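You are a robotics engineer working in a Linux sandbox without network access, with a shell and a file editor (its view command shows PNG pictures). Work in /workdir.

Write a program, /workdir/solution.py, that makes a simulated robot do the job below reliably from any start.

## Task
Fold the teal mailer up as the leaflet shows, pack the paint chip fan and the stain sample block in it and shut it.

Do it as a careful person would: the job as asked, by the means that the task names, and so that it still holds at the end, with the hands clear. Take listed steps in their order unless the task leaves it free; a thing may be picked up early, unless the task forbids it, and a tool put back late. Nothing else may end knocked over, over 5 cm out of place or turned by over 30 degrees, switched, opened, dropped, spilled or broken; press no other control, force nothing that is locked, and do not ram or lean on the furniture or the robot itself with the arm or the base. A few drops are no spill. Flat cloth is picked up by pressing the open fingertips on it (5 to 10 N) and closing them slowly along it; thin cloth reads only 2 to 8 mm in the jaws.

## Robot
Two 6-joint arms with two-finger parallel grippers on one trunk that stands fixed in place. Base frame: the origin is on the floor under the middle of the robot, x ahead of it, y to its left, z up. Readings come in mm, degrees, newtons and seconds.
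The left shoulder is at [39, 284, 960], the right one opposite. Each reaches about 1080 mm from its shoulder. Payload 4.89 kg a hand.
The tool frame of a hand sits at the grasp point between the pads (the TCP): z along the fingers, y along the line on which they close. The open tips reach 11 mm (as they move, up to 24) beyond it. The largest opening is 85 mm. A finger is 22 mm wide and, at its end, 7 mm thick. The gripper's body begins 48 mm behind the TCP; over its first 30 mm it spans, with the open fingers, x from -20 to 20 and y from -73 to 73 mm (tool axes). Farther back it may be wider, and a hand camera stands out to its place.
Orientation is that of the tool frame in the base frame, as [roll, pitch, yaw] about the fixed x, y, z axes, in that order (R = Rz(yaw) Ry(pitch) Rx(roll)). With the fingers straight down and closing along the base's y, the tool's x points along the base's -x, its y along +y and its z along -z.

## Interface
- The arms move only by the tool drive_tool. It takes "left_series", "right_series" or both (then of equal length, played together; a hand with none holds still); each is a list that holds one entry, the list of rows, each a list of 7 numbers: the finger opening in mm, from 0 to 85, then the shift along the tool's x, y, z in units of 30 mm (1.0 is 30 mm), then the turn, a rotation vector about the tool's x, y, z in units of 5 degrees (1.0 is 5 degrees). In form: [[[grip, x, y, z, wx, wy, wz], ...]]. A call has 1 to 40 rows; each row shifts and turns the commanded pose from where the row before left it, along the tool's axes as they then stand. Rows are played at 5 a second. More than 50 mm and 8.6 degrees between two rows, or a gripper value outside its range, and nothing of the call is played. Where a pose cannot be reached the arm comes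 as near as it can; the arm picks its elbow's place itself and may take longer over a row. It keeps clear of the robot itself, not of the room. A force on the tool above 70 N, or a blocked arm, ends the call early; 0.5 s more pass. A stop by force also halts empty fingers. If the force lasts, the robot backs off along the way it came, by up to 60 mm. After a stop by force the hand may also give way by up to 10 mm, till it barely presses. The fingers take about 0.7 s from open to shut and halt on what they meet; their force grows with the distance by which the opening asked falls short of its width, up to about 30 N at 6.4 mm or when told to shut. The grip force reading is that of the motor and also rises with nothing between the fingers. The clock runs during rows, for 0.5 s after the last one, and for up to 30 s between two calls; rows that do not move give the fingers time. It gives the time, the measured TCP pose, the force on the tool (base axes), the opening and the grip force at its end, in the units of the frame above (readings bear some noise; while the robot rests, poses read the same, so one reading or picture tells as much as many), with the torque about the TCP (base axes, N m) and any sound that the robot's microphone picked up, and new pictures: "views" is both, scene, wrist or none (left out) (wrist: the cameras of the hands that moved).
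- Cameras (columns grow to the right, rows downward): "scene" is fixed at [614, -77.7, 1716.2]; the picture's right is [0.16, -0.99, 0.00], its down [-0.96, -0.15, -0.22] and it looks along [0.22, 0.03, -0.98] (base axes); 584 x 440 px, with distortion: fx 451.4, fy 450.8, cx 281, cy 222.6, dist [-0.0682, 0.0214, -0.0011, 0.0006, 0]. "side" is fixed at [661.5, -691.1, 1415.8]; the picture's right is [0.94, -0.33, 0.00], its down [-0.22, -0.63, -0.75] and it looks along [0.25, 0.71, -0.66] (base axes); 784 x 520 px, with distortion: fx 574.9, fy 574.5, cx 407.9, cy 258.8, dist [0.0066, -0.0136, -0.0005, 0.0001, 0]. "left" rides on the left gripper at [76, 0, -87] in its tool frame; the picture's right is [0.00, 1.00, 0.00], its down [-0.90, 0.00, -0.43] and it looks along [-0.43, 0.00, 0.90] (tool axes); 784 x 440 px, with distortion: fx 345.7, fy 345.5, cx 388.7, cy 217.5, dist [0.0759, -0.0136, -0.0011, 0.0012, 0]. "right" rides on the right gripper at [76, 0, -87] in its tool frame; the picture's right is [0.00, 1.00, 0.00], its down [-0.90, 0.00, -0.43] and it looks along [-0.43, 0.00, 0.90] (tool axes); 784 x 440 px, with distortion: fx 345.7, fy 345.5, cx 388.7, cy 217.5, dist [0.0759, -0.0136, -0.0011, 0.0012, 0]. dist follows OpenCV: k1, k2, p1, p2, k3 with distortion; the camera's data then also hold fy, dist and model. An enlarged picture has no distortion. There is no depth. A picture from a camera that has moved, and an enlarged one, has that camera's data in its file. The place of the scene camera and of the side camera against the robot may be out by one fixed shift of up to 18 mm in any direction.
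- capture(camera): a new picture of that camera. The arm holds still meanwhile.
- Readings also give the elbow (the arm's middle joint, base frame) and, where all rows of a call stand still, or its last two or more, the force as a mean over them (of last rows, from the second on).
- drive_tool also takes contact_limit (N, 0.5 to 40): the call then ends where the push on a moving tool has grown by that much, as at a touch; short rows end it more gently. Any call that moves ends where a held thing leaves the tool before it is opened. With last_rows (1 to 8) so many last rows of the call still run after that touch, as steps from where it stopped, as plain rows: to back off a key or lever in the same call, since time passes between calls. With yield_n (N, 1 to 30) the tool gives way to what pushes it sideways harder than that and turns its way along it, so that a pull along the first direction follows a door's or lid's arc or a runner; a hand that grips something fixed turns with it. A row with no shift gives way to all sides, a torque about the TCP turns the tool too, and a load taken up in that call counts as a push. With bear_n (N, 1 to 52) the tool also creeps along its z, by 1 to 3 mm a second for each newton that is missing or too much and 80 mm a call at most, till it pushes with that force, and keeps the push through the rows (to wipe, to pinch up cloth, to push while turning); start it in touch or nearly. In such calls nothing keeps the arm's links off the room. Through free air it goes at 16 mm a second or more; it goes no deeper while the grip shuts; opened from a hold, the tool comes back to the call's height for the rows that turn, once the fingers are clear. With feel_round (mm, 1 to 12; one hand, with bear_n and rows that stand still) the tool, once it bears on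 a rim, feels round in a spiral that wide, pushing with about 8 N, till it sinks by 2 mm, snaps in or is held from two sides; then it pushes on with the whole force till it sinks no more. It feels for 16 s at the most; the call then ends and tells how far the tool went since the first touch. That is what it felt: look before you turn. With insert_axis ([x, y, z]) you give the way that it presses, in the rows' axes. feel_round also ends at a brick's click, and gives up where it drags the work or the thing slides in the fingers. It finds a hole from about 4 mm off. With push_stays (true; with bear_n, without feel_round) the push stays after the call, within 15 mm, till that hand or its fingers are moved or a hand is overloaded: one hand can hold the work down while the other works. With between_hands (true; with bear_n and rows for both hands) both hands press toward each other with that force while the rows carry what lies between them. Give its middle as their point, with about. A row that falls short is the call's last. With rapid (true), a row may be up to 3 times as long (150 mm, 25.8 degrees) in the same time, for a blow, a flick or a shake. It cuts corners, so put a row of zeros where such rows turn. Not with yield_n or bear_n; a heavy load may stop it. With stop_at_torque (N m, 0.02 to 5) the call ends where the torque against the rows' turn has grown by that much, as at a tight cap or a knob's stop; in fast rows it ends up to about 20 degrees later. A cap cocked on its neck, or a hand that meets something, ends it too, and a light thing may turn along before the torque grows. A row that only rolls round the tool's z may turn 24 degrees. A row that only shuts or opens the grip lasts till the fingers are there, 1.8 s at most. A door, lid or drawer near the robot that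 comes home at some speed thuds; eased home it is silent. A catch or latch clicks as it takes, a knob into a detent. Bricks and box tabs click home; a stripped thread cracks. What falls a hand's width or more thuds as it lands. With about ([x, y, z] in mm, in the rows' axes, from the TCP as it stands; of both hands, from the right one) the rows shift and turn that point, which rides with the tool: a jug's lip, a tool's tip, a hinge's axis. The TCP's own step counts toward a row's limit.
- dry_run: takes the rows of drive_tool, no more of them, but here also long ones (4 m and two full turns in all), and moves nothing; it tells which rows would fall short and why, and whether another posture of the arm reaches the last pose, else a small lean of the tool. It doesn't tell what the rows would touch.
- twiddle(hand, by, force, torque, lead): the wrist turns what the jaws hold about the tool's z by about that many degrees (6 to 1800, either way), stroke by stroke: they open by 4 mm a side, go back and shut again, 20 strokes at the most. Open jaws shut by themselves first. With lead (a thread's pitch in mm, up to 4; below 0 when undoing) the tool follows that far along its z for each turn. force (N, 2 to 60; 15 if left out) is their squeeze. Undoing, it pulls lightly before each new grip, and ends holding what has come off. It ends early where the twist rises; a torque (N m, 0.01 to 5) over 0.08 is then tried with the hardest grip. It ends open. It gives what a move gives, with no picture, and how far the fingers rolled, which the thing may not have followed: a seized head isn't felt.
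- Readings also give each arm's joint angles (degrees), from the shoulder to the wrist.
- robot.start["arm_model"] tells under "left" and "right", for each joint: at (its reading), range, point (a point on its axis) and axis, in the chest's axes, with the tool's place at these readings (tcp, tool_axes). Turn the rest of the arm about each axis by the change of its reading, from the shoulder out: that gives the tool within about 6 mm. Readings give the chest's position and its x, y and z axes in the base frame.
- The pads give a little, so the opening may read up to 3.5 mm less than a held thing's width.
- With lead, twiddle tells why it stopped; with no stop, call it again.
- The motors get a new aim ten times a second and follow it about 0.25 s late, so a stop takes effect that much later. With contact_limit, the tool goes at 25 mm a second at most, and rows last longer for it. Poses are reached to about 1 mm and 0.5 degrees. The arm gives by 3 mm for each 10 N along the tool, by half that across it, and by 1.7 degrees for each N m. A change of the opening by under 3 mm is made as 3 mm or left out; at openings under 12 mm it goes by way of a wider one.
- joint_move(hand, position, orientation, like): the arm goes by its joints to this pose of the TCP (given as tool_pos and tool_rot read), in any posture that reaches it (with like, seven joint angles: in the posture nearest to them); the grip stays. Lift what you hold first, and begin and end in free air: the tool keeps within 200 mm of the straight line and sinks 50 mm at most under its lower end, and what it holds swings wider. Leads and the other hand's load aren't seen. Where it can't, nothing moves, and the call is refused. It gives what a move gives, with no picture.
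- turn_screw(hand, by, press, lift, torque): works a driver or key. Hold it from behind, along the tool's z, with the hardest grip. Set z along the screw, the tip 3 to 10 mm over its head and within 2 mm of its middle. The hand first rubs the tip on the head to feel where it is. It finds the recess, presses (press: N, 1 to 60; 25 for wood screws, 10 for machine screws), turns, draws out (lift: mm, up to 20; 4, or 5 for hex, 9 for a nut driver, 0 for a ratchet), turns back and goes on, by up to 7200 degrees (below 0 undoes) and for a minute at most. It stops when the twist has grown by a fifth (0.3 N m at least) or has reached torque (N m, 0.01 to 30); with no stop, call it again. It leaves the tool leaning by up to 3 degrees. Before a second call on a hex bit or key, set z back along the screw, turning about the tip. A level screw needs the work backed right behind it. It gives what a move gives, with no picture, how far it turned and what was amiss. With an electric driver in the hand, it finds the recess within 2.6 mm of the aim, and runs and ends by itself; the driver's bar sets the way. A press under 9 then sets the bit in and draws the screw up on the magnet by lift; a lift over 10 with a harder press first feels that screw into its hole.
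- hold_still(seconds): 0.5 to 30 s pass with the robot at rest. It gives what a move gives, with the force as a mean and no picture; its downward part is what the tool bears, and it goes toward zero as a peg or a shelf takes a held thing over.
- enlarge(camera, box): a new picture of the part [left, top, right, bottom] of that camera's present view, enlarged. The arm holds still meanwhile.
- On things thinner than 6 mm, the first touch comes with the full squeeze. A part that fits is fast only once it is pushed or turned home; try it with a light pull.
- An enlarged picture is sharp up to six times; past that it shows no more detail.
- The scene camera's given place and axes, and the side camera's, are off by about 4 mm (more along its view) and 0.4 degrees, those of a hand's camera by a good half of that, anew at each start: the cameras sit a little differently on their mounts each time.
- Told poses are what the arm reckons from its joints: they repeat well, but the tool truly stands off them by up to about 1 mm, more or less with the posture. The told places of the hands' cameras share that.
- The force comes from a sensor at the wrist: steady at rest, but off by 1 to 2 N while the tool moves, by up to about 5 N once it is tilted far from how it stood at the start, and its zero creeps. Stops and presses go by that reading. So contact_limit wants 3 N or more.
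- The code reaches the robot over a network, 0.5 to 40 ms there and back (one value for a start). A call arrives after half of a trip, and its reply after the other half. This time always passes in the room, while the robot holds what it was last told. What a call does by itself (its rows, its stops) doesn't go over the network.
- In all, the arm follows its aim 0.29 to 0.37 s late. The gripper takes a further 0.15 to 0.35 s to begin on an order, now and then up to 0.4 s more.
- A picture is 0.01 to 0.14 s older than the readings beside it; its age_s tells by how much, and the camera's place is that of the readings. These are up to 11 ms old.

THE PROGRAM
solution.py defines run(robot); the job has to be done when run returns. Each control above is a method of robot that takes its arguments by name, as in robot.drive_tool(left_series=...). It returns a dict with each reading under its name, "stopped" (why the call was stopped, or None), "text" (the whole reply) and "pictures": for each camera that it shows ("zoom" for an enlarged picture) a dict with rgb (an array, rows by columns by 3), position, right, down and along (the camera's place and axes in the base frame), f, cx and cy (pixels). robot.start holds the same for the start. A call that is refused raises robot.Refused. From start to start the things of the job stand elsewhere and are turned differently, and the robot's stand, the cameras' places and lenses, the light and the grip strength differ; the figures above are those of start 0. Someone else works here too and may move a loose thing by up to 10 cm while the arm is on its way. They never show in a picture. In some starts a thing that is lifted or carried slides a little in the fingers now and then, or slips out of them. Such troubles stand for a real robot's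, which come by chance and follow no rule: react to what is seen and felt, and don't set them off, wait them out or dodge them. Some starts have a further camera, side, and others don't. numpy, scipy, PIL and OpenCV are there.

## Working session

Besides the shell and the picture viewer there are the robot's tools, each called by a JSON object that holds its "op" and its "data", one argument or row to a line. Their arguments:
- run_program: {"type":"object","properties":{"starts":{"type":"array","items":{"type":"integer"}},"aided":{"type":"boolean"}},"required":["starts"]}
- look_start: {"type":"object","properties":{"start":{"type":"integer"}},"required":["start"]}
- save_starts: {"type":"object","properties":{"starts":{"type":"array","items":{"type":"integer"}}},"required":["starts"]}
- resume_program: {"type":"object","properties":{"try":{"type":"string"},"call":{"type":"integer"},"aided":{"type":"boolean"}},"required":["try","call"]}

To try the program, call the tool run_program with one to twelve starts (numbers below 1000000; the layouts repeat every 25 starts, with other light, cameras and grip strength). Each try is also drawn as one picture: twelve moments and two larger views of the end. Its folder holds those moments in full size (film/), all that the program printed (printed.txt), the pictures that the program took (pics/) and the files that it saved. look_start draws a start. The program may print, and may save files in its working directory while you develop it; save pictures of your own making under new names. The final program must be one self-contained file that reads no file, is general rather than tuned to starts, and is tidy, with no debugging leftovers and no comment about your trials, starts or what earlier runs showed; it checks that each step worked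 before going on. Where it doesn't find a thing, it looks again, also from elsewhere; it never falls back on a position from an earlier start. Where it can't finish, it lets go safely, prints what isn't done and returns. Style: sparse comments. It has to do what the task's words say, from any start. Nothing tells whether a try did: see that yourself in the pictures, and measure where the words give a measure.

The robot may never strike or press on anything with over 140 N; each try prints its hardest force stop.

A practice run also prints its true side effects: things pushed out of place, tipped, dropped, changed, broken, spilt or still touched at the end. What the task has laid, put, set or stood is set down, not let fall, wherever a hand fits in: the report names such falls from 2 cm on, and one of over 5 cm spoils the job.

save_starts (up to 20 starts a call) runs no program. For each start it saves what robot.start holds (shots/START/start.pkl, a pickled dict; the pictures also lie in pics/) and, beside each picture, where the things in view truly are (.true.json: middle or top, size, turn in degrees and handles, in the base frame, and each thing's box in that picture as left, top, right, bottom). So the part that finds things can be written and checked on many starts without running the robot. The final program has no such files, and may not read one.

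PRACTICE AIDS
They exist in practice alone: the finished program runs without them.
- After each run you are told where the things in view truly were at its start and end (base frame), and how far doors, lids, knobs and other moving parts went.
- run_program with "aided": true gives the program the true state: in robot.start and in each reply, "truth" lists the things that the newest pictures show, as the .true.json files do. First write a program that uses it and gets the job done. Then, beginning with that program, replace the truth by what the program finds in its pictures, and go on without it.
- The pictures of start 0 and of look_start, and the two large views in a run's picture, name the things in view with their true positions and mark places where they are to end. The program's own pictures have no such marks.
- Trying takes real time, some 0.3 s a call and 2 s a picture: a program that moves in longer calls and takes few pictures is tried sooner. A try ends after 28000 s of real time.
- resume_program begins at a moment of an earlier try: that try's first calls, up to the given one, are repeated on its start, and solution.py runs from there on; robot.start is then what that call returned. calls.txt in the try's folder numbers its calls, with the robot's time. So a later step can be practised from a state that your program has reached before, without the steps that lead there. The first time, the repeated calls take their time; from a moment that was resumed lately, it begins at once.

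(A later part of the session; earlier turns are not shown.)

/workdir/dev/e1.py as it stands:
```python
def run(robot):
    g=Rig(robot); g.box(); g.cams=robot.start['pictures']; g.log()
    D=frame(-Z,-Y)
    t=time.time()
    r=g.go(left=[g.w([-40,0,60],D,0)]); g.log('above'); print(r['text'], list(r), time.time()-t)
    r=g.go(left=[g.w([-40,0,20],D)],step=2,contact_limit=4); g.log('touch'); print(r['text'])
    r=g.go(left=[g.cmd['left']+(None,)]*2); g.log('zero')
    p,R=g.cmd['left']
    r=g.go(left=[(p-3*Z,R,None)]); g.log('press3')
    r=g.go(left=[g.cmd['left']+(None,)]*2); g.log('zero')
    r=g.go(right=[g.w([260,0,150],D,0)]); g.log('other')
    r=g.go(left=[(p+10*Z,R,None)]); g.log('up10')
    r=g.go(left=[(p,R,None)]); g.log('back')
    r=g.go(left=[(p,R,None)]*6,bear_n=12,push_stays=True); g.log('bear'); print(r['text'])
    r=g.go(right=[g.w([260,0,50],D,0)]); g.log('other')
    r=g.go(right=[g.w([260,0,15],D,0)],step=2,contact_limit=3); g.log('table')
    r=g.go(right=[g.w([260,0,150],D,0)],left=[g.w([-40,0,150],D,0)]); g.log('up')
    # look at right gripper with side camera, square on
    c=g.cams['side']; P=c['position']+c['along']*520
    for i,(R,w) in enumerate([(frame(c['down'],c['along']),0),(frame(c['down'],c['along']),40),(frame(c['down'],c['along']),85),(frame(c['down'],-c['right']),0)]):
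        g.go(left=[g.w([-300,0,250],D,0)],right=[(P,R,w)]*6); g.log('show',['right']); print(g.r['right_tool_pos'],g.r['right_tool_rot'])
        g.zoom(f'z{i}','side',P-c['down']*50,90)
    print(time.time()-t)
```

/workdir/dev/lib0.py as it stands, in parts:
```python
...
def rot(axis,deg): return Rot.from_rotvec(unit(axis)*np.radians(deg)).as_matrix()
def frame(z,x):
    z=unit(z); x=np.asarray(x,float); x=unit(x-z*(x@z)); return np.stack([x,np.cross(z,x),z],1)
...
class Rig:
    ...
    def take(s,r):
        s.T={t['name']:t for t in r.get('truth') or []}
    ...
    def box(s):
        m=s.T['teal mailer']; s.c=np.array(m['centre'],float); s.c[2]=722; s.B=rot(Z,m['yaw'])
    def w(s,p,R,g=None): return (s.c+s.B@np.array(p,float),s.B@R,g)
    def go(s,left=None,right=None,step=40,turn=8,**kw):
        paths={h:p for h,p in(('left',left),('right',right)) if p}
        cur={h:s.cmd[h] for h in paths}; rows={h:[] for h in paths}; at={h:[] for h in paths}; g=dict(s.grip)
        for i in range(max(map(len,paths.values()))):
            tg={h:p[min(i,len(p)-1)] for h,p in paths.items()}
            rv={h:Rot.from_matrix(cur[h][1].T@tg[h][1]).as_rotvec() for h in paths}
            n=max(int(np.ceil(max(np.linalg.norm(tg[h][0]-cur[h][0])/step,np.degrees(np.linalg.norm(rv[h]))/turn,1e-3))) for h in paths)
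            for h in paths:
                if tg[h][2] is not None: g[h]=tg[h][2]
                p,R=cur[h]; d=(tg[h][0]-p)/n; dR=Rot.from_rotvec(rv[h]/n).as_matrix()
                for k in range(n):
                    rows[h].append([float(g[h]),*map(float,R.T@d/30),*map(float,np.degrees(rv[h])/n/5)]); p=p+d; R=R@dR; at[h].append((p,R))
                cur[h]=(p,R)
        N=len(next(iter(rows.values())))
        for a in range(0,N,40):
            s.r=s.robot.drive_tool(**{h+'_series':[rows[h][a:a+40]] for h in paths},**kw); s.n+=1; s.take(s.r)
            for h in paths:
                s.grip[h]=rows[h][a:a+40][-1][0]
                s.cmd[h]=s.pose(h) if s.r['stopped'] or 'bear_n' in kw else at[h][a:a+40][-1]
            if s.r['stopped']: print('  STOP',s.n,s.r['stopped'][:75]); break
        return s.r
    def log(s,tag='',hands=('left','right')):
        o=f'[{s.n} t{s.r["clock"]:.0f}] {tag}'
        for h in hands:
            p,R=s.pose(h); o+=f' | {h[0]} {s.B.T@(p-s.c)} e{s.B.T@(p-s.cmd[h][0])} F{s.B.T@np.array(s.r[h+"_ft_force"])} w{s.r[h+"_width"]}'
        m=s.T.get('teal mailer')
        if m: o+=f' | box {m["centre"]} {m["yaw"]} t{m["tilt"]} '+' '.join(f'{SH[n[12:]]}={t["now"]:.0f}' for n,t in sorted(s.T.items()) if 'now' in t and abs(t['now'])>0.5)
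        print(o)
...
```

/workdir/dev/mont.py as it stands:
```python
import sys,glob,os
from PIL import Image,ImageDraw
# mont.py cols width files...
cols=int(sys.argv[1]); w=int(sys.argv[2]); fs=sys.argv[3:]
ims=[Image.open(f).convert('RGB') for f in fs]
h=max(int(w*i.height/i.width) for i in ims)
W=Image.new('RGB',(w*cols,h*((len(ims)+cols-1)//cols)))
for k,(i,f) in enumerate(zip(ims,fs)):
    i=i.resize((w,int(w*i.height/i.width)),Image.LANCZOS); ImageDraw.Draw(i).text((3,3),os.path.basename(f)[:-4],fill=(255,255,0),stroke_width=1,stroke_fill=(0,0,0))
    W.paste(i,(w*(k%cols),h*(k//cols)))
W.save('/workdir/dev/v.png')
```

{"op": "resume_program", "data": {
  "try": "006_start13",
  "call": 7,
  "aided": true
}}

```text
start 13: the program ran to its end; ended at 25 s after 8 calls; force stops 0; side effects: wj mailer is still touched; picture: runs/008_start13/film.png
truly, at the start (base frame, mm): teal mailer middle [760.0, 0.0, 723.0], turned -101.0 degrees; paint chip fan middle [800.0, 293.0, 731.0], turned -37.0 degrees; teal mailer inside top [764.0, -1.0, 725.0], turned -101.0 degrees; stain sample block middle [787.0, -381.0, 731.0], turned 10.0 degrees; teal mailer left inner wall middle [798.0, 190.0, 723.0], turned to -0.0 degrees (shut 90.0, open 0.0); teal mailer left wall top middle [791.0, 157.0, 723.0], turned to -0.0 degrees (shut 90.0, open 0.0); teal mailer left front ear middle [702.0, 126.0, 723.0], turned to -0.0 degrees (shut 90.0, open 0.0); teal mailer left outer wall middle [784.0, 122.0, 723.0], turned to -0.0 degrees (shut 90.0, open 0.0); teal mailer left back ear middle [862.0, 94.0, 723.0], turned to 0.0 degrees (shut 90.0, open 0.0); teal mailer front wall middle [679.0, 16.0, 723.0], turned to 0.0 degrees (shut 90.0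, open 0.0); teal mailer left lid wing middle [942.0, 71.0, 723.0], turned to 0.0 degrees (shut 90.0, open 0.0); teal mailer back wall middle [842.0, -17.0, 723.0], turned to -0.0 degrees (shut 90.0, open 0.0)
truly, at the end (base frame, mm): teal mailer middle [763.0, -5.0, 723.0], turned -101.0 degrees; paint chip fan middle [800.0, 293.0, 731.0], turned -37.0 degrees; teal mailer inside top [767.0, -6.0, 725.0], turned -101.0 degrees; stain sample block middle [787.0, -381.0, 731.0], turned 10.0 degrees; teal mailer front wall middle [682.0, 12.0, 724.0], turned to 0.6 degrees (shut 90.0, open 0.0); teal mailer back wall middle [844.0, -21.0, 724.0], turned to 0.0 degrees (shut 90.0, open 0.0); teal mailer right front ear middle [661.0, -99.0, 724.0], turned to 0.0 degrees (shut 90.0, open 0.0); teal mailer right outer wall middle [738.0, -127.0, 724.0], turned to 0.0 degrees (shut 90.0, open 0.0); teal mailer right back ear middle [821.0, -131.0, 724.0], turned to 0.0 degrees (shut 90.0, open 0.0); teal mailer left outer wall middle [787.0, 118.0, 724.0], turned to 0.0 degrees (shut 90.0, open 0.0); teal mailer left back ear middle [865.0, 90.0, 724.0], turned to 0.0 degrees (shut 90.0, open 0.0); teal mailer left front ear middle [705.0, 122.0, 724.0], turned to 0.0 degrees (shut 90.0, open 0.0); teal mailer lid middle [924.0, -37.0, 724.0], turned to -0.0 degrees (shut 90.0, open 0.0); teal mailer right wall top middle [731.0, -161.0, 724.0], turned to -0.0 degrees (shut 90.0, open 0.0); teal mailer left wall top middle [794.0, 152.0, 724.0], turned to -0.0 degrees (shut 90.0, open 0.0); teal mailer right lid wing middle [903.0, -140.0, 724.0], turned to 0.0 degrees (shut 90.0, open 0.0)
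truly, parts that move: teal mailer left inner wall turns from 90 (shut) to 0 (open) degrees: -0 at the start, -0 to -0 on the way, -0 at the end; teal mailer left wall top turns from 90 (shut) to 0 (open) degrees: -0 at the start, -0 to -0 on the way, -0 at the end; teal mailer left front ear turns from 90 (shut) to 0 (open) degrees: -0 at the start, -0 to -0 on the way, 0 at the end; teal mailer left outer wall turns from 90 (shut) to 0 (open) degrees: -0 at the start, -0 to -0 on the way, 0 at the end; teal mailer left back ear turns from 90 (shut) to 0 (open) degrees: 0 at the start, 0 to 0 on the way, 0 at the end; teal mailer front wall turns from 90 (shut) to 0 (open) degrees: 0 at the start, 0 to 2.8 on the way, 0.6 at the end; teal mailer left lid wing turns from 90 (shut) to 0 (open) degrees: 0 at the start, 0 to 0 on the way, 0 at the end; teal mailer back wall turns from 90 (shut) to 0 (open) degrees: -0 at the start, -0 to -0 on the way, 0 at the end
[1 t16]  | l [12.9 22.4 24.5] e[0. 0. 0.] F[-8.4 -3.1 21.7] w0.0 | r [  24.  -128.1   24.3] e[-0.  -0.3  0.4] F[ 0.3 -0.4 -0.1] w0.0 | box [762.0, -4.0, 723.0] -101.0 t0 
[2 t17] push0 | l [13.  22.4 24.5] e[0.1 0.  0. ] F[-8.2 -3.  21.9] w0.0 | r [  25.2 -125.6   24.7] e[ 0.2 -0.4  0.2] F[-0.3 -0.8 -0.4] w0.0 | box [762.0, -4.0, 723.0] -101.0 t0 
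[3 t18] push2 | l [13.  22.4 24.5] e[0.1 0.  0. ] F[-8.1 -2.6 21.9] w0.0 | r [  25.3 -123.1   24.5] e[0.3 0.1 0. ] F[-0.1 -0.6  0.4] w0.0 | box [762.0, -4.0, 723.0] -101.0 t0 
[4 t20] push4 | l [13.  22.4 24.5] e[0.1 0.  0. ] F[-8.  -2.5 21.7] w0.0 | r [  25.3 -123.    24.6] e[ 0.3 -1.8  0.1] F[ 0.6 -3.   0.1] w0.0 | box [762.0, -4.0, 723.0] -101.0 t0 
[5 t21] push6 | l [13.3 23.3 24.3] e[ 0.4  0.9 -0.2] F[-5.8  0.6 21.4] w0.0 | r [  25.1 -121.5   24.6] e[ 0.1 -2.3  0.1] F[ 1.5 -8.   1. ] w0.0 | box [763.0, -5.0, 723.0] -101.0 t0 
[6 t22] a2 | l [13.4 23.3 24.3] e[ 0.5  0.9 -0.2] F[-5.8  0.6 21.6] w0.0 | r [  25.2 -121.4   25.1] e[ 0.2 -2.2 -1.1] F[ 1.  -7.  -0.2] w0.0 | box [763.0, -5.0, 723.0] -101.0 t0 
[7 t24] a5 | l [13.4 23.3 24.3] e[ 0.5  0.9 -0.2] F[-5.6  0.5 21.6] w0.0 | r [  25.2 -121.5   27.6] e[ 0.2 -2.5 -1.2] F[ 1.4 -6.6 -1.1] w0.0 | box [763.0, -5.0, 723.0] -101.0 t0 F=3
[8 t25] a10 | l [13.4 23.3 24.3] e[ 0.5  0.9 -0.2] F[-5.8  0.3 21.7] w0.0 | r [  24.8 -118.7   33.3] e[-0.2 -0.2  0.3] F[ 0.4 -0.6 -0.3] w0.0 | box [763.0, -5.0, 723.0] -101.0 t0 F=1
```

```bash
cd /workdir; cat > dev/e3.py <<'E'
def reach(w): return 24.1 if w<1 else np.interp(w,[0,20,40,60,85],[24.1,24.2,22.5,18.6,10.8])
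def run(robot):
    g=Rig(robot); g.c=np.array([762,-4,721.7]); g.B=rot(Z,-101.3)
    for h in('left','right'): g.grip[h]=0
    out=-Y; H=np.array([45,-51.4,1.4])
    def pose(kind,lean,P):
        l=np.radians(lean); zt=-(Z*np.cos(l)+out*np.sin(l))
        if kind=='side': R=frame(zt,out); return g.w(P+R[:,0]*11-zt*24.1,R,0)
        if kind=='back': R=frame(zt,X); o=R[:,1]*np.sign(R[:,1]@out); return g.w(P+o*6.5-zt*24.1,R,0)
        if kind=='rubber': R=frame(zt,X); o=R[:,1]*np.sign(R[:,1]@out); return g.w(P-o*10-zt*24.2,R,20)
    def F():
        t=g.T['teal mailer front wall']['now']; f=g.B.T@np.array(g.r.get('right_mean force',g.r['right_ft_force'])); p=g.B.T@(g.pose('right')[0]-g.c)
        return f'{t:.1f}@z{p[2]:.1f}({f[1]:.1f},{f[2]:.1f})'
    for kind,lean,push in[('side',0,6),('side',-8,6),('side',8,6)]:
        P=H+out*70; P[2]=0
        g.go(right=[pose(kind,lean,P+Z*25+out*10),pose(kind,lean,P+Z*6)])
        g.go(right=[pose(kind,lean,P-Z*4)],step=2,contact_limit=3)
        P[2]=-4+(g.pose('right')[0]-pose(kind,lean,P-Z*4)[0])[2]+0.0
        g.go(right=[pose(kind,lean,P-out*14)],step=2,contact_limit=3.5)
        P=P+g.B.T@(g.pose('right')[0]-pose(kind,lean,P)[0])*[0,1,0]; print(kind,lean,'edge',P)
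        o=[]
        for a in(0,2,4,6,8,11,14,18,22):
            t=np.radians(a); Q=P+out*((62.8-4)*np.cos(t)-62.8)+Z*62.8*np.sin(t)
            g.go(right=[pose(kind,lean,Q)]*3); o.append(F())
            if a>5 and g.T['teal mailer front wall']['now']<a*.3: break
        print(' '.join(o)); g.log()
        g.go(right=[pose(kind,lean,Q+out*15+Z*10)]); print('rest',F())
E
cat dev/lib0.py dev/e3.py > solution.py; cat runs/008_start13/calls.txt | tail -9 | head -3
```

```text
7 13.2 s drive_tool
8 15.8 s drive_tool
9 17.1 s drive_tool
```

{"op": "resume_program", "data": {
  "try": "008_start13",
  "call": 8,
  "aided": true
}}

```text
start 13: the program ran to its end; ended at 44 s after 24 calls; force stops 0; side effects: wj mailer is still touched; picture: runs/009_start13/film.png
truly, at the start (base frame, mm): teal mailer middle [760.0, 0.0, 723.0], turned -101.0 degrees; paint chip fan middle [800.0, 293.0, 731.0], turned -37.0 degrees; teal mailer inside top [764.0, -1.0, 725.0], turned -101.0 degrees; stain sample block middle [787.0, -381.0, 731.0], turned 10.0 degrees; teal mailer left inner wall middle [798.0, 190.0, 723.0], turned to -0.0 degrees (shut 90.0, open 0.0); teal mailer left wall top middle [791.0, 157.0, 723.0], turned to -0.0 degrees (shut 90.0, open 0.0); teal mailer left front ear middle [702.0, 126.0, 723.0], turned to -0.0 degrees (shut 90.0, open 0.0); teal mailer left outer wall middle [784.0, 122.0, 723.0], turned to -0.0 degrees (shut 90.0, open 0.0); teal mailer left back ear middle [862.0, 94.0, 723.0], turned to 0.0 degrees (shut 90.0, open 0.0); teal mailer front wall middle [679.0, 16.0, 723.0], turned to 0.0 degrees (shut 90.0, open 0.0); teal mailer left lid wing middle [942.0, 71.0, 723.0], turned to 0.0 degrees (shut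 90.0, open 0.0); teal mailer back wall middle [842.0, -17.0, 723.0], turned to -0.0 degrees (shut 90.0, open 0.0)
truly, at the end (base frame, mm): teal mailer middle [762.0, -4.0, 723.0], turned -101.0 degrees; paint chip fan middle [800.0, 293.0, 731.0], turned -37.0 degrees; teal mailer inside top [766.0, -5.0, 725.0], turned -101.0 degrees; stain sample block middle [787.0, -381.0, 731.0], turned 10.0 degrees; teal mailer back wall middle [843.0, -21.0, 723.0], turned to 0.0 degrees (shut 90.0, open 0.0); teal mailer front wall middle [681.0, 12.0, 724.0], turned to 0.0 degrees (shut 90.0, open 0.0); teal mailer right front ear middle [660.0, -99.0, 724.0], turned to 0.0 degrees (shut 90.0, open 0.0); teal mailer right outer wall middle [737.0, -127.0, 724.0], turned to 0.0 degrees (shut 90.0, open 0.0); teal mailer right back ear middle [820.0, -131.0, 724.0], turned to 0.0 degrees (shut 90.0, open 0.0); teal mailer left outer wall middle [786.0, 118.0, 724.0], turned to 0.0 degrees (shut 90.0, open 0.0); teal mailer left back ear middle [864.0, 90.0, 724.0], turned to 0.0 degrees (shut 90.0, open 0.0); teal mailer lid middle [923.0, -36.0, 724.0], turned to -0.0 degrees (shut 90.0, open 0.0); teal mailer right wall top middle [731.0, -161.0, 724.0], turned to -0.0 degrees (shut 90.0, open 0.0); teal mailer left front ear middle [704.0, 122.0, 724.0], turned to 0.0 degrees (shut 90.0, open 0.0); teal mailer left wall top middle [793.0, 152.0, 724.0], turned to -0.0 degrees (shut 90.0, open 0.0); teal mailer right lid wing middle [902.0, -140.0, 724.0], turned to 0.0 degrees (shut 90.0, open 0.0)
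truly, parts that move: teal mailer left inner wall turns from 90 (shut) to 0 (open) degrees: -0 at the start, -0 to -0 on the way, -0 at the end; teal mailer left wall top turns from 90 (shut) to 0 (open) degrees: -0 at the start, -0 to -0 on the way, -0 at the end; teal mailer left front ear turns from 90 (shut) to 0 (open) degrees: -0 at the start, -0 to -0 on the way, 0 at the end; teal mailer left outer wall turns from 90 (shut) to 0 (open) degrees: -0 at the start, -0 to -0 on the way, 0 at the end; teal mailer left back ear turns from 90 (shut) to 0 (open) degrees: 0 at the start, 0 to 0 on the way, 0 at the end; teal mailer front wall turns from 90 (shut) to 0 (open) degrees: 0 at the start, 0 to 0 on the way, 0 at the end; teal mailer left lid wing turns from 90 (shut) to 0 (open) degrees: 0 at the start, 0 to 0 on the way, 0 at the end; teal mailer back wall turns from 90 (shut) to 0 (open) degrees: -0 at the start, -0 to -0 on the way, 0 at the end
  STOP 2 stopped in row 5 (right hand): the force on the tool changed by as much as 
  STOP 3 stopped in row 2 (right hand): the force on the tool changed by as much as 
side 0 edge [  45. -122.   -0.]
0.0@z24.0(-1.2,1.0) 0.0@z25.8(-0.4,-0.1) 0.0@z28.2(-0.2,-0.4) 0.0@z30.7(-0.2,-0.4)
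[7 t24]  | l [ 9.5 19.7 24.3] e[0.3 0.2 0. ] F[-7.6 -2.5 21.8] w0.0 | r [  44.5 -128.3   30.7] e[-0.5  0.4  0. ] F[ 0.7 -0.3 -0.3] w0.0 | box [762.0, -4.0, 723.0] -101.0 t0 
rest 0.0@z40.2(0.2,-0.4)
  STOP 10 stopped in row 5 (right hand): the force on the tool changed by as much as 
  STOP 11 stopped in row 3 (right hand): the force on the tool changed by as much as 
side -8 edge [  45.  -120.7    0.1]
0.0@z25.5(-0.6,0.6) 0.0@z27.2(0.0,-0.5) 0.0@z29.4(-0.1,-0.4) 0.0@z31.9(-0.4,-0.3)
[15 t34]  | l [ 9.7 19.8 24.3] e[0.5 0.2 0. ] F[-7.3 -2.  21.8] w0.0 | r [  45.7 -123.4   31.9] e[ 0.7  0.4 -0.2] F[ 0.4 -0.2 -0.6] w0.0 | box [762.0, -4.0, 723.0] -101.0 t0 
rest 0.0@z41.7(-0.0,-0.4)
  STOP 18 stopped in row 4 (right hand): the force on the tool changed by as much as 
  STOP 19 stopped in row 3 (right hand): the force on the tool changed by as much as 
side 8 edge [  45.  -119.2    3.1]
0.0@z25.6(-0.3,-0.3) 0.0@z27.4(-0.4,-0.1) 0.0@z30.1(-0.1,-0.5) 0.0@z31.8(-0.4,-0.8)
[23 t43]  | l [ 9.8 20.  24.3] e[0.5 0.4 0. ] F[-6.8 -2.  21.5] w0.0 | r [  45.2 -129.7   31.8] e[ 0.2 -0.6 -0.2] F[ 0.5 -0.4 -0.9] w0.0 | box [762.0, -4.0, 723.0] -101.0 t0 
rest 0.0@z42.0(0.1,-0.3)
```

```bash
cd /workdir; python3 - <<'E'
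s=open('dev/e3.py').read()
s=s.replace("        g.go(right=[pose(kind,lean,P-out*14)],step=2,contact_limit=3.5)\n        P=P+g.B.T@(g.pose('right')[0]-pose(kind,lean,P)[0])*[0,1,0]; print(kind,lean,'edge',P)\n","        P[2]+=0.3; P[1]=-114.2; print(kind,lean,P); g.go(right=[pose(kind,lean,P+out*2)]*2)\n")
s=s.replace("(62.8-4)","(62.8-push)").replace("[('side',0,6),('side',-8,6),('side',8,6)]","[('side',0,6),('side',-8,6),('rubber',0,6),('rubber',-8,6),('back',0,6)]").replace("(0,2,4,6,8,11,14,18,22)","(0,2,3,4,6,8,11,14,18,22)")
s=s.replace("print('rest',F())","print('rest',F())\n        if g.T['teal mailer front wall']['now']>1.5: g.go(right=[pose('side',0,H+out*50+Z*40),pose('side',0,H+out*50+Z*0.5),pose('side',0,H+out*50+Z*20)]); print('flat',F())")
open('dev/e3.py','w').write(s)
s=open('dev/lib0.py').read()
s=s.replace("if s.r['stopped']: print('  STOP',s.n,s.r['stopped'][:75]); break","if s.r['stopped']:\n                if 'as was asked' not in s.r['stopped']: print('  STOP',s.n,s.r['stopped'][:175])\n                break")
open('dev/lib0.py','w').write(s)
E
cat dev/lib0.py dev/e3.py > solution.py
```

```text
(no output)
```

{"op": "resume_program", "data": {
  "try": "008_start13",
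  "call": 8,
  "aided": true
}}

```text
start 13: the program ran to its end; ended at 80 s after 51 calls; force stops 0; side effects: wj mailer is still touched; picture: runs/010_start13/film.png
truly, at the start (base frame, mm): teal mailer middle [760.0, 0.0, 723.0], turned -101.0 degrees; paint chip fan middle [800.0, 293.0, 731.0], turned -37.0 degrees; teal mailer inside top [764.0, -1.0, 725.0], turned -101.0 degrees; stain sample block middle [787.0, -381.0, 731.0], turned 10.0 degrees; teal mailer left inner wall middle [798.0, 190.0, 723.0], turned to -0.0 degrees (shut 90.0, open 0.0); teal mailer left wall top middle [791.0, 157.0, 723.0], turned to -0.0 degrees (shut 90.0, open 0.0); teal mailer left front ear middle [702.0, 126.0, 723.0], turned to -0.0 degrees (shut 90.0, open 0.0); teal mailer left outer wall middle [784.0, 122.0, 723.0], turned to -0.0 degrees (shut 90.0, open 0.0); teal mailer left back ear middle [862.0, 94.0, 723.0], turned to 0.0 degrees (shut 90.0, open 0.0); teal mailer front wall middle [679.0, 16.0, 723.0], turned to 0.0 degrees (shut 90.0, open 0.0); teal mailer left lid wing middle [942.0, 71.0, 723.0], turned to 0.0 degrees (shut 90.0, open 0.0); teal mailer back wall middle [842.0, -17.0, 723.0], turned to -0.0 degrees (shut 90.0, open 0.0)
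truly, at the end (base frame, mm): teal mailer middle [765.0, -6.0, 723.0], turned -101.0 degrees; paint chip fan middle [800.0, 293.0, 731.0], turned -37.0 degrees; teal mailer inside top [769.0, -7.0, 725.0], turned -101.0 degrees; stain sample block middle [787.0, -381.0, 731.0], turned 10.0 degrees; teal mailer back wall middle [846.0, -22.0, 723.0], turned to 0.0 degrees (shut 90.0, open 0.0); teal mailer front wall middle [683.0, 9.0, 723.0], turned to 0.0 degrees (shut 90.0, open 0.0); teal mailer right front ear middle [664.0, -102.0, 724.0], turned to 0.0 degrees (shut 90.0, open 0.0); teal mailer right outer wall middle [741.0, -129.0, 724.0], turned to 0.0 degrees (shut 90.0, open 0.0); teal mailer right back ear middle [824.0, -132.0, 724.0], turned to 0.0 degrees (shut 90.0, open 0.0); teal mailer left outer wall middle [788.0, 117.0, 724.0], turned to 0.0 degrees (shut 90.0, open 0.0); teal mailer left back ear middle [866.0, 89.0, 724.0], turned to 0.0 degrees (shut 90.0, open 0.0); teal mailer lid middle [926.0, -37.0, 723.0], turned to -0.0 degrees (shut 90.0, open 0.0); teal mailer right wall top middle [735.0, -163.0, 724.0], turned to -0.0 degrees (shut 90.0, open 0.0); teal mailer left front ear middle [706.0, 119.0, 724.0], turned to 0.0 degrees (shut 90.0, open 0.0); teal mailer left wall top middle [795.0, 151.0, 724.0], turned to -0.0 degrees (shut 90.0, open 0.0); teal mailer right lid wing middle [907.0, -140.0, 724.0], turned to 0.0 degrees (shut 90.0, open 0.0)
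truly, parts that move: teal mailer left inner wall turns from 90 (shut) to 0 (open) degrees: -0 at the start, -0 to -0 on the way, -0 at the end; teal mailer left wall top turns from 90 (shut) to 0 (open) degrees: -0 at the start, -0 to -0 on the way, -0 at the end; teal mailer left front ear turns from 90 (shut) to 0 (open) degrees: -0 at the start, -0 to -0 on the way, 0 at the end; teal mailer left outer wall turns from 90 (shut) to 0 (open) degrees: -0 at the start, -0 to -0 on the way, 0 at the end; teal mailer left back ear turns from 90 (shut) to 0 (open) degrees: 0 at the start, 0 to 0 on the way, 0 at the end; teal mailer front wall turns from 90 (shut) to 0 (open) degrees: 0 at the start, 0 to 9.9 on the way, 0 at the end; teal mailer left lid wing turns from 90 (shut) to 0 (open) degrees: 0 at the start, 0 to 0 on the way, 0 at the end; teal mailer back wall turns from 90 (shut) to 0 (open) degrees: -0 at the start, -0 to -0 on the way, 0 at the end
side 0 [  45.  -114.2    0.2]
-0.0@z24.0(-11.3,1.6) 1.0@z25.3(-10.3,-0.6) 1.9@z26.3(-10.4,-0.8) 2.7@z27.2(-10.3,-1.0) 4.4@z29.1(-10.0,-1.2) 6.5@z31.3(-9.4,-1.5) 9.5@z34.7(-8.9,-2.0) 0.0@z39.5(-2.7,-0.8)
[11 t29]  | l [10.4 21.6 24.3] e[1.1 2.1 0. ] F[-5.1  4.8 22.6] w0.0 | r [  45.  -116.5   39.5] e[0. 1. 0.] F[ 0.6 -0.5 -0.6] w0.0 | box [765.0, -6.0, 723.0] -101.0 t0 
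rest 0.0@z49.8(-0.3,-0.6)
side -8 [  45.  -114.2    0.1]
-0.0@z25.3(-8.0,1.4) 1.2@z26.6(-8.3,-0.3) 2.3@z28.0(-8.2,-0.5) 3.3@z29.0(-8.1,-0.6) 4.9@z30.7(-10.1,-0.7) 6.4@z32.4(-9.8,-0.7) 9.9@z36.3(-8.4,-1.7) 0.0@z40.4(-2.3,-0.7)
[23 t43]  | l [10.6 21.7 24.3] e[1.3 2.1 0. ] F[-4.8  4.6 22.8] w0.0 | r [  45.  -113.4   40.4] e[-0.   0.7 -0.3] F[-0.  -0.5 -0.5] w0.0 | box [765.0, -6.0, 723.0] -101.0 t0 
rest 0.0@z50.5(0.1,-0.1)
rubber 0 [  45.  -114.2    3.6]
-0.0@z27.5(-0.8,0.3) 0.0@z29.8(-0.3,-0.4) 0.0@z30.5(-0.2,-0.3) 0.0@z32.0(-0.1,-0.3) 0.0@z34.5(-0.0,-0.4)
[32 t56]  | l [10.8 21.3 24.4] e[1.6 1.7 0.1] F[-4.5  4.3 22.9] w0.0 | r [ 45.7 -97.2  34.5] e[0.7 0.7 0.1] F[ 0.4  0.2 -0.5] w20.0 | box [765.0, -6.0, 723.0] -101.0 t0 
rest 0.0@z44.1(-0.2,-0.7)
rubber -8 [  45.  -114.2    6.7]
-0.0@z28.9(-1.3,1.7) 0.0@z30.2(-0.5,-0.1) 0.0@z31.9(-0.4,-0.1) 0.0@z32.3(-0.4,-0.2) 0.0@z34.9(-0.2,-0.2)
[41 t67]  | l [10.9 21.4 24.4] e[1.7 1.8 0.1] F[-4.1  2.3 23.3] w0.0 | r [ 45.  -94.1  34.9] e[ 0.   0.5 -1. ] F[ 0.5 -0.2 -0.4] w20.0 | box [765.0, -6.0, 723.0] -101.0 t0 
rest 0.0@z45.3(0.3,0.2)
back 0 [  45.  -114.2    0.5]
-0.0@z26.4(-2.7,4.1) -0.0@z26.8(-0.1,1.4) -0.0@z27.6(-0.2,-0.3) 0.0@z29.1(-0.2,-0.6) 0.0@z31.7(-0.3,-0.7)
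[50 t79]  | l [11.  21.3 24.4] e[1.8 1.7 0.1] F[-4.   2.6 23.2] w0.0 | r [  45.6 -115.1   31.7] e[ 0.6 -0.7  0.5] F[-0.  -0.3 -0.6] w0.0 | box [765.0, -6.0, 723.0] -101.0 t0 
rest 0.0@z41.8(0.1,-0.5)
```

```bash
cd /workdir
cat > dev/e4.py <<'E'
def under(g,H,out,r,ang,lean,w=0):
    # front tip edge of the pad side touches the flap's outer face at radius r
    a=np.radians(ang); l=np.radians(lean)
    d=out*np.cos(a)+Z*np.sin(a); n=out*np.sin(a)-Z*np.cos(a)
    C=np.array(H,float)+d*r+n*1.4
    zt=-(Z*np.cos(l)+out*np.sin(l)); R=frame(zt,out*np.cos(l)-Z*np.sin(l))
    return g.w(C+R[:,0]*11-zt*24.1,R,w)
def run(robot):
    g=Rig(robot); g.box(); g.cams=robot.start['pictures']; g.B=rot(Z,-89.2); g.c[2]=721.7
    DL=frame(rot(X,-20)@rot(Y,-25)@-Z,-Y)
    g.go(left=[g.w([-30,35,80],DL,0),g.w([-30,35,32],DL,0)])
    g.go(left=[g.w([-30,35,15],DL)],step=2,contact_limit=4)
    g.go(left=[g.cmd['left']+(None,)]*10,bear_n=25,push_stays=True,insert_axis=list(g.cmd['left'][1].T@-Z)); g.log('hold',['left'])
    g.box(); g.B=rot(Z,-89.2); g.c[2]=721.7
    H=[35,-51.4,1.4]
    lean=lambda a: np.clip(110-a,-20,80)
    U=lambda a,r=52: under(g,H,-Y,r,a,lean(a))
    g.go(right=[U(20,130),U(-8,100),U(-12,52)],views='both'); g.log('under',['right'])
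    def F():
        t=g.T['teal mailer front wall']['now']; f=g.B.T@np.array(g.r.get('right_mean force',g.r['right_ft_force']))-f0; a=np.radians(t)
        return f'{t:.1f}(T{-f[2]*np.cos(a)-f[1]*np.sin(a):.1f})'
    f0=g.B.T@np.array(g.r['right_ft_force'])
    cur=-12
    for top in(15,30,50,70,90,110,130,150):
        o=[]
        for a in (top-20,top-10,top,top,top-10,top-20,top-35,top-60):
            a=max(a,-10)
            g.go(right=[U(b) for b in np.linspace(cur,a,int(abs(a-cur)/8)+2)[1:]]+[U(a)]*3); cur=a; o.append(f'{a}:{F()}')
        print(top,' '.join(o))
    g.log()
    g.go(right=[U(70,90)],views='both')
    for k in range(4):
        g.r=robot.hold_still(seconds=8); g.take(g.r); print(F())
E
cat dev/lib0.py dev/e4.py > solution.py
```

```text
(no output)
```

{"op": "run_program", "data": {
  "starts": [11],
  "aided": true
}}

```text
start 11: the program ran to its end; ended at 155 s after 73 calls; force stops 11, the hardest at 79 N; side effects: wj mailer is still touched; picture: runs/011_start11/film.png
truly, at the start (base frame, mm): teal mailer middle [692.0, -45.0, 723.0], turned -89.0 degrees; paint chip fan middle [717.0, 329.0, 731.0], turned 6.0 degrees; teal mailer inside top [696.0, -45.0, 725.0], turned -89.0 degrees; stain sample block middle [860.0, -325.0, 731.0], turned 24.0 degrees; teal mailer left inner wall middle [690.0, 149.0, 723.0], turned to -0.0 degrees (shut 90.0, open 0.0); teal mailer left wall top middle [690.0, 115.0, 723.0], turned to -0.0 degrees (shut 90.0, open 0.0); teal mailer left outer wall middle [691.0, 80.0, 723.0], turned to -0.0 degrees (shut 90.0, open 0.0); teal mailer left front ear middle [609.0, 67.0, 723.0], turned to -0.0 degrees (shut 90.0, open 0.0); teal mailer left back ear middle [772.0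, 69.0, 723.0], turned to 0.0 degrees (shut 90.0, open 0.0); teal mailer right inner wall middle [695.0, -238.0, 723.0], turned to -0.0 degrees (shut 90.0, open 0.0); teal mailer right wall top middle [695.0, -204.0, 723.0], turned to -0.0 degrees (shut 90.0, open 0.0); teal mailer left lid wing middle [855.0, 63.0, 723.0], turned to 0.0 degrees (shut 90.0, open 0.0); teal mailer right outer wall middle [694.0, -170.0, 723.0], turned to -0.0 degrees (shut 90.0, open 0.0); teal mailer front wall middle [610.0, -46.0, 723.0], turned to 0.0 degrees (shut 90.0, open 0.0); teal mailer right front ear middle [612.0, -158.0, 723.0], turned to -0.0 degrees (shut 90.0, open 0.0); teal mailer back wall middle [776.0, -43.0, 723.0], turned to -0.0 degrees (shut 90.0, open 0.0)
truly, at the end (base frame, mm): teal mailer middle [696.0, -44.0, 723.0], turned -89.0 degrees; paint chip fan middle [717.0, 329.0, 731.0], turned 6.0 degrees; teal mailer inside top [700.0, -44.0, 725.0], turned -89.0 degrees; stain sample block middle [860.0, -325.0, 731.0], turned 24.0 degrees; teal mailer back wall middle [779.0, -43.0, 723.0], turned to -0.0 degrees (shut 90.0, open 0.0); teal mailer left back ear middle [777.0, 69.0, 724.0], turned to 0.0 degrees (shut 90.0, open 0.0); teal mailer left outer wall middle [695.0, 81.0, 724.0], turned to 0.0 degrees (shut 90.0, open 0.0); teal mailer front wall middle [614.0, -45.0, 723.0], turned to -0.0 degrees (shut 90.0, open 0.0); teal mailer right front ear middle [616.0, -158.0, 724.0], turned to 0.1 degrees (shut 90.0, open 0.0); teal mailer left wall top middle [694.0, 115.0, 724.0], turned to -0.0 degrees (shut 90.0, open 0.0); teal mailer lid middle [861.0, -43.0, 723.0], turned to 0.0 degrees (shut 90.0, open 0.0); teal mailer left front ear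 middle [613.0, 67.0, 724.0], turned to 0.0 degrees (shut 90.0, open 0.0); teal mailer left lid wing middle [859.0, 63.0, 724.0], turned to 0.0 degrees (shut 90.0, open 0.0); teal mailer right back ear middle [779.0, -156.0, 724.0], turned to 0.0 degrees (shut 90.0, open 0.0); teal mailer right outer wall middle [698.0, -169.0, 724.0], turned to 0.0 degrees (shut 90.0, open 0.0); teal mailer left inner wall middle [694.0, 149.0, 724.0], turned to -0.0 degrees (shut 90.0, open 0.0)
truly, parts that move: teal mailer left inner wall turns from 90 (shut) to 0 (open) degrees: -0 at the start, -0 to -0 on the way, -0 at the end; teal mailer left wall top turns from 90 (shut) to 0 (open) degrees: -0 at the start, -0 to -0 on the way, -0 at the end; teal mailer left outer wall turns from 90 (shut) to 0 (open) degrees: -0 at the start, -0 to -0 on the way, 0 at the end; teal mailer left front ear turns from 90 (shut) to 0 (open) degrees: -0 at the start, -0 to -0 on the way, 0 at the end; teal mailer left back ear turns from 90 (shut) to 0 (open) degrees: 0 at the start, 0 to 0 on the way, 0 at the end; teal mailer right inner wall turns from 90 (shut) to 0 (open) degrees: -0 at the start, -0 to -0 on the way, -0 at the end; teal mailer right wall top turns from 90 (shut) to 0 (open) degrees: -0 at the start, -0 to -0 on the way, -0 at the end; teal mailer left lid wing turns from 90 (shut) to 0 (open) degrees: 0 at the start, 0 to 0 on the way, 0 at the end
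and): the force on the tool passed its limit at 73 N (the readings are from after the stop); the commanded pose is now the measured one
15 -5:-0.0(T20.5) 5:-0.0(T39.1) 15:0.0(T37.9) 15:0.0(T31.9) 5:0.0(T17.5) -5:0.0(T-4.9) -10:0.0(T-15.7) -10:0.0(T-15.8)
  STOP 14 stopped in row 3 (right hand): the force on the tool passed its limit at 78 N (the readings are from after the stop); the commanded pose is now the measured one
  STOP 15 stopped in row 3 (right hand): the force on the tool passed its limit at 79 N (the readings are from after the stop); the commanded pose is now the measured one
  STOP 16 stopped in row 3 (right hand): the force on the tool passed its limit at 70 N (the readings are from after the stop); the commanded pose is now the measured one
  STOP 19 stopped in row 3 (right hand): the force on the tool passed its limit at 74 N (the readings are from after the stop); the commanded pose is now the measured one
  STOP 20 stopped in row 3 (right hand): the force on the tool passed its limit at 78 N (the readings are from after the stop); the commanded pose is now the measured one
30 10:0.0(T27.9) 20:0.0(T0.7) 30:0.0(T-1.8) 30:0.0(T22.7) 20:0.0(T6.1) 10:0.0(T-15.2) -5:0.0(T5.1) -10:0.0(T-34.9)
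  STOP 21 stopped in row 7 (right hand): the force on the tool passed its limit at 73 N (the readings are from after the stop); the commanded pose is now the measured one
  STOP 28 stopped in row 4 (right hand): the force on the tool passed its limit at 78 N (the readings are from after the stop); the commanded pose is now the measured one
50 30:0.0(T-3.0) 40:0.0(T2.3) 50:0.0(T2.8) 50:0.0(T2.5) 40:0.0(T1.4) 30:-0.0(T-0.6) 15:-0.0(T-31.7) -10:-0.0(T-3.4)
70 50:-0.0(T3.0) 60:-0.0(T3.4) 70:-0.0(T3.2) 70:-0.0(T2.7) 60:-0.0(T2.2) 50:-0.0(T1.6) 35:-0.0(T1.0) 10:-0.0(T-40.8)
90 70:-0.0(T3.7) 80:-0.0(T4.1) 90:-0.0(T4.2) 90:-0.0(T4.0) 80:-0.0(T3.1) 70:-0.0(T2.6) 55:-0.0(T1.8) 30:-0.0(T1.0)
110 90:-0.0(T4.3) 100:-0.0(T4.6) 110:-0.0(T4.7) 110:-0.0(T4.5) 100:-0.0(T4.1) 90:-0.0(T3.7) 75:-0.0(T2.6) 50:-0.0(T1.9)
130 110:-0.0(T5.0) 120:-0.0(T4.8) 130:-0.0(T5.0) 130:-0.0(T5.0) 120:-0.0(T5.1) 110:-0.0(T4.5) 95:-0.0(T3.5) 70:-0.0(T2.6)
150 130:0.0(T5.1) 140:0.0(T4.9) 150:-0.0(T5.0) 150:-0.0(T4.9) 140:-0.0(T5.3) 130:-0.0(T5.3) 115:0.0(T4.8) 90:-0.0(T3.7)
[68 t119]  | l [-31.7  35.   28.4] e[-1.3  0.9  1.8] F[-0.4 -0.4  0.8] w0.0 | r [ 35.2 -69.8  70.8] e[ 0.2  1.6 -1.5] F[-1.4 -0.3  0.4] w0.0 | box [696.0, -44.0, 723.0] -89.0 t0 
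-0.0(T3.2)
-0.0(T3.2)
-0.0(T3.2)
-0.0(T3.2)
```

```bash
cd /workdir; head -8 runs/011_start11/printed.txt | cut -c1-250; ls runs/011_start11/pics; cat > dev/edge.py <<'E'
import pickle,numpy as np,cv2
def ground(c,px,z):
    K=np.array([[c['f'],0,c['cx']],[0,c.get('fy',c['f']),c['cy']],[0,0,1]])
    n=cv2.undistortPoints(np.array(px,'f8').reshape(-1,1,2),K,np.array(c.get('dist',np.zeros(5)),float)).reshape(-1,2)
    d=n[:,:1]*c['right']+n[:,1:]*c['down']+c['along']
    return c['position']+d*((z-c['position'][2])/d[:,2])[:,None]
for s in range(25):
    d=pickle.load(open(f'shots/{s}/start.pkl','rb')); o=[]
    for k in('scene','left','right'):
        c=d['pictures'][k]; h=cv2.cvtColor(c['rgb'],cv2.COLOR_RGB2HSV)
        ys,xs=np.nonzero((h[...,0]<16)&(h[...,0]>4)&(h[...,1]>165)&(h[...,2]>90))
        if len(xs)<50: continue
        P=ground(c,np.c_[xs,ys],722); P=P[(abs(P[:,1])<450)&(P[:,0]>500)&(P[:,0]<680)]
        if len(P)<50: continue
        for it in range(5):
            a=np.polyfit(P[:,1],P[:,0],1); r=P[:,0]-np.polyval(a,P[:,1]); P=P[abs(r)<max(14,2*r.std())]
        r=P[:,0]-np.polyval(a,P[:,1])
        o.append(f'{k} x{a[1]+np.percentile(r,1):.0f}..{a[1]+np.percentile(r,99):.0f} {np.degrees(a[0]):.1f}')
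    print(s,o)
E
python3 dev/edge.py; python3 dev/mont.py 2 600 $(ls runs/011_start11/pics/00[1-9]_right.png runs/011_start11/pics/00[1-9]_side.png | head -2)
```

```text
[3 t7] hold | l [-30.4  35.1  26.6] e[0. 0. 0.] F[-2.2 -9.  25.1] w0.0 | box [693.0, -45.0, 723.0] -89.0 t0 
  STOP 4 stopped in row 15 (right hand): the force on the tool passed its limit at 70 N (the readings are from after the stop); the commanded pose is now the measured one
[4 t11] under | r [  34.3 -149.4  -18.2] e[0. 0. 0.] F[-4.8 -5.3  4.6] w0.0 | box [693.0, -45.0, 723.0] -89.0 t0 
  STOP 6 stopped in row 4 (right hand): the force on the tool passed its limit at 72 N (the readings are from after the stop); the commanded pose is now the measured one
  STOP 7 stopped in row 4 (right hand): the force on the tool passed its limit at 74 N (the readings are from after the stop); the commanded pose is now the measured one
  STOP 8 stopped in row 4 (right hand): the force on the tool passed its limit at 73 N (the readings are from after the stop); the commanded pose is now the measured one
15 -5:-0.0(T20.5) 5:-0.0(T39.1) 15:0.0(T37.9) 15:0.0(T31.9) 5:0.0(T17.5) -5:0.0(T-4.9) -10:0.0(T-15.7) -10:0.0(T-15.8)
  STOP 14 stopped in row 3 (right hand): the force on the tool passed its limit at 78 N (the readings are from after the stop); the commanded pose is now the measured one
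000_left.json
000_left.png
000_right.json
000_right.png
000_scene.json
000_scene.png
000_side.json
000_side.png
005_right.json
005_right.png
005_scene.json
005_scene.png
087_right.json
087_right.png
087_scene.json
087_scene.png
0 ['scene x630..647 0.3', 'left x615..637 0.0', 'right x609..637 -0.3']
1 ['scene x621..637 -0.4', 'left x622..641 -0.1', 'right x616..642 0.2']
2 ['scene x583..599 -0.1', 'left x566..588 0.0', 'right x566..586 -0.0']
3 ['scene x631..652 0.1', 'left x623..642 0.0', 'right x615..642 0.2']
4 ['scene x570..587 -0.3', 'left x567..587 0.3', 'right x564..588 -0.4']
5 ['scene x568..587 -0.3', 'left x571..591 0.1', 'right x572..592 0.2']
6 ['scene x605..621 0.2', 'left x608..635 0.3', 'right x610..636 -0.2']
7 ['scene x560..580 0.2', 'left x567..591 0.1', 'right x567..587 -0.2']
8 ['scene x558..574 0.0', 'left x570..590 -0.2', 'right x564..587 -0.2']
9 ['scene x567..587 0.2', 'left x570..589 0.0', 'right x565..590 0.0']
10 ['scene x619..638 -0.0', 'left x616..640 0.3', 'right x613..640 0.3']
11 ['scene x567..586 0.2', 'left x566..586 0.7', 'right x565..585 -0.6']
12 ['scene x567..586 0.1', 'left x568..591 0.1', 'right x567..589 -0.2']
13 ['scene x582..600 -0.2', 'left x587..590 -0.3', 'right x554..584 -0.7']
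14 ['scene x664..680 0.1', 'left x663..679 0.1', 'right x667..680 -0.1']
15 ['scene x563..581 -0.1', 'left x564..587 0.0', 'right x566..598 0.7']
16 ['scene x616..633 0.1', 'left x620..642 -0.0', 'right x618..639 -0.1']
17 ['scene x613..630 0.1', 'left x617..637 -0.1', 'right x615..639 -0.5']
18 ['scene x588..605 -0.3', 'left x572..593 -0.1', 'right x565..586 -0.1']
19 ['scene x585..603 0.0', 'left x595..595 -0.3', 'right x565..588 -0.0']
20 ['scene x578..597 -0.2', 'left x564..587 0.3', 'right x571..592 0.0']
21 ['scene x579..597 -0.5', 'left x585..591 -0.1', 'right x566..588 -0.0']
22 ['scene x580..600 -0.7', 'left x566..591 -0.4', 'right x568..589 -0.1']
23 ['scene x622..638 -0.1', 'left x609..641 -0.1', 'right x615..641 0.2']
24 ['scene x583..601 0.2', 'left x566..587 0.1', 'right x481..549 -19.3']ls: cannot access 'runs/011_start11/pics/00[1-9]_side.png': No such file or directory
```

```bash
cd /workdir
python3 - <<'E'
s=open('dev/lib0.py').read()
s=s.replace("print('  STOP',s.n,s.r['stopped'][:175])","s.log('ABORT '+s.r['stopped'][:120]); raise SystemExit")
open('dev/lib0.py','w').write(s)
s=open('dev/e4.py').read()
s=s.replace("    g.go(left=[g.w([-30,35,80],DL,0)","""    D=frame(-Z,-Y)
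    g.go(left=[g.w([0,40,80],D,85),g.w([0,40,20],D,85)])
    g.go(left=[g.w([0,40,5],D)],step=2,contact_limit=4); g.log('touch',['left'])
    p,R=g.cmd['left']
    g.go(left=[(p,R,None)]*3+[(p-X*38,R,None)]+[(p-X*38,R,None)],step=8,bear_n=6); g.log('drag',['left'])
    p,R=g.cmd['left']; g.go(left=[(p+Z*50,R,None)])
    g.box(); g.B=rot(Z,-89.2); g.c[2]=721.7
    g.go(left=[g.w([-30,35,80],DL,0)""")
open('dev/e4.py','w').write(s)
E
cat > dev/tail.py <<'E'
_run=run
def run(robot):
    try: _run(robot)
    except SystemExit: pass
E
cat dev/lib0.py dev/e4.py dev/tail.py > solution.py
```

```text
(no output)
```

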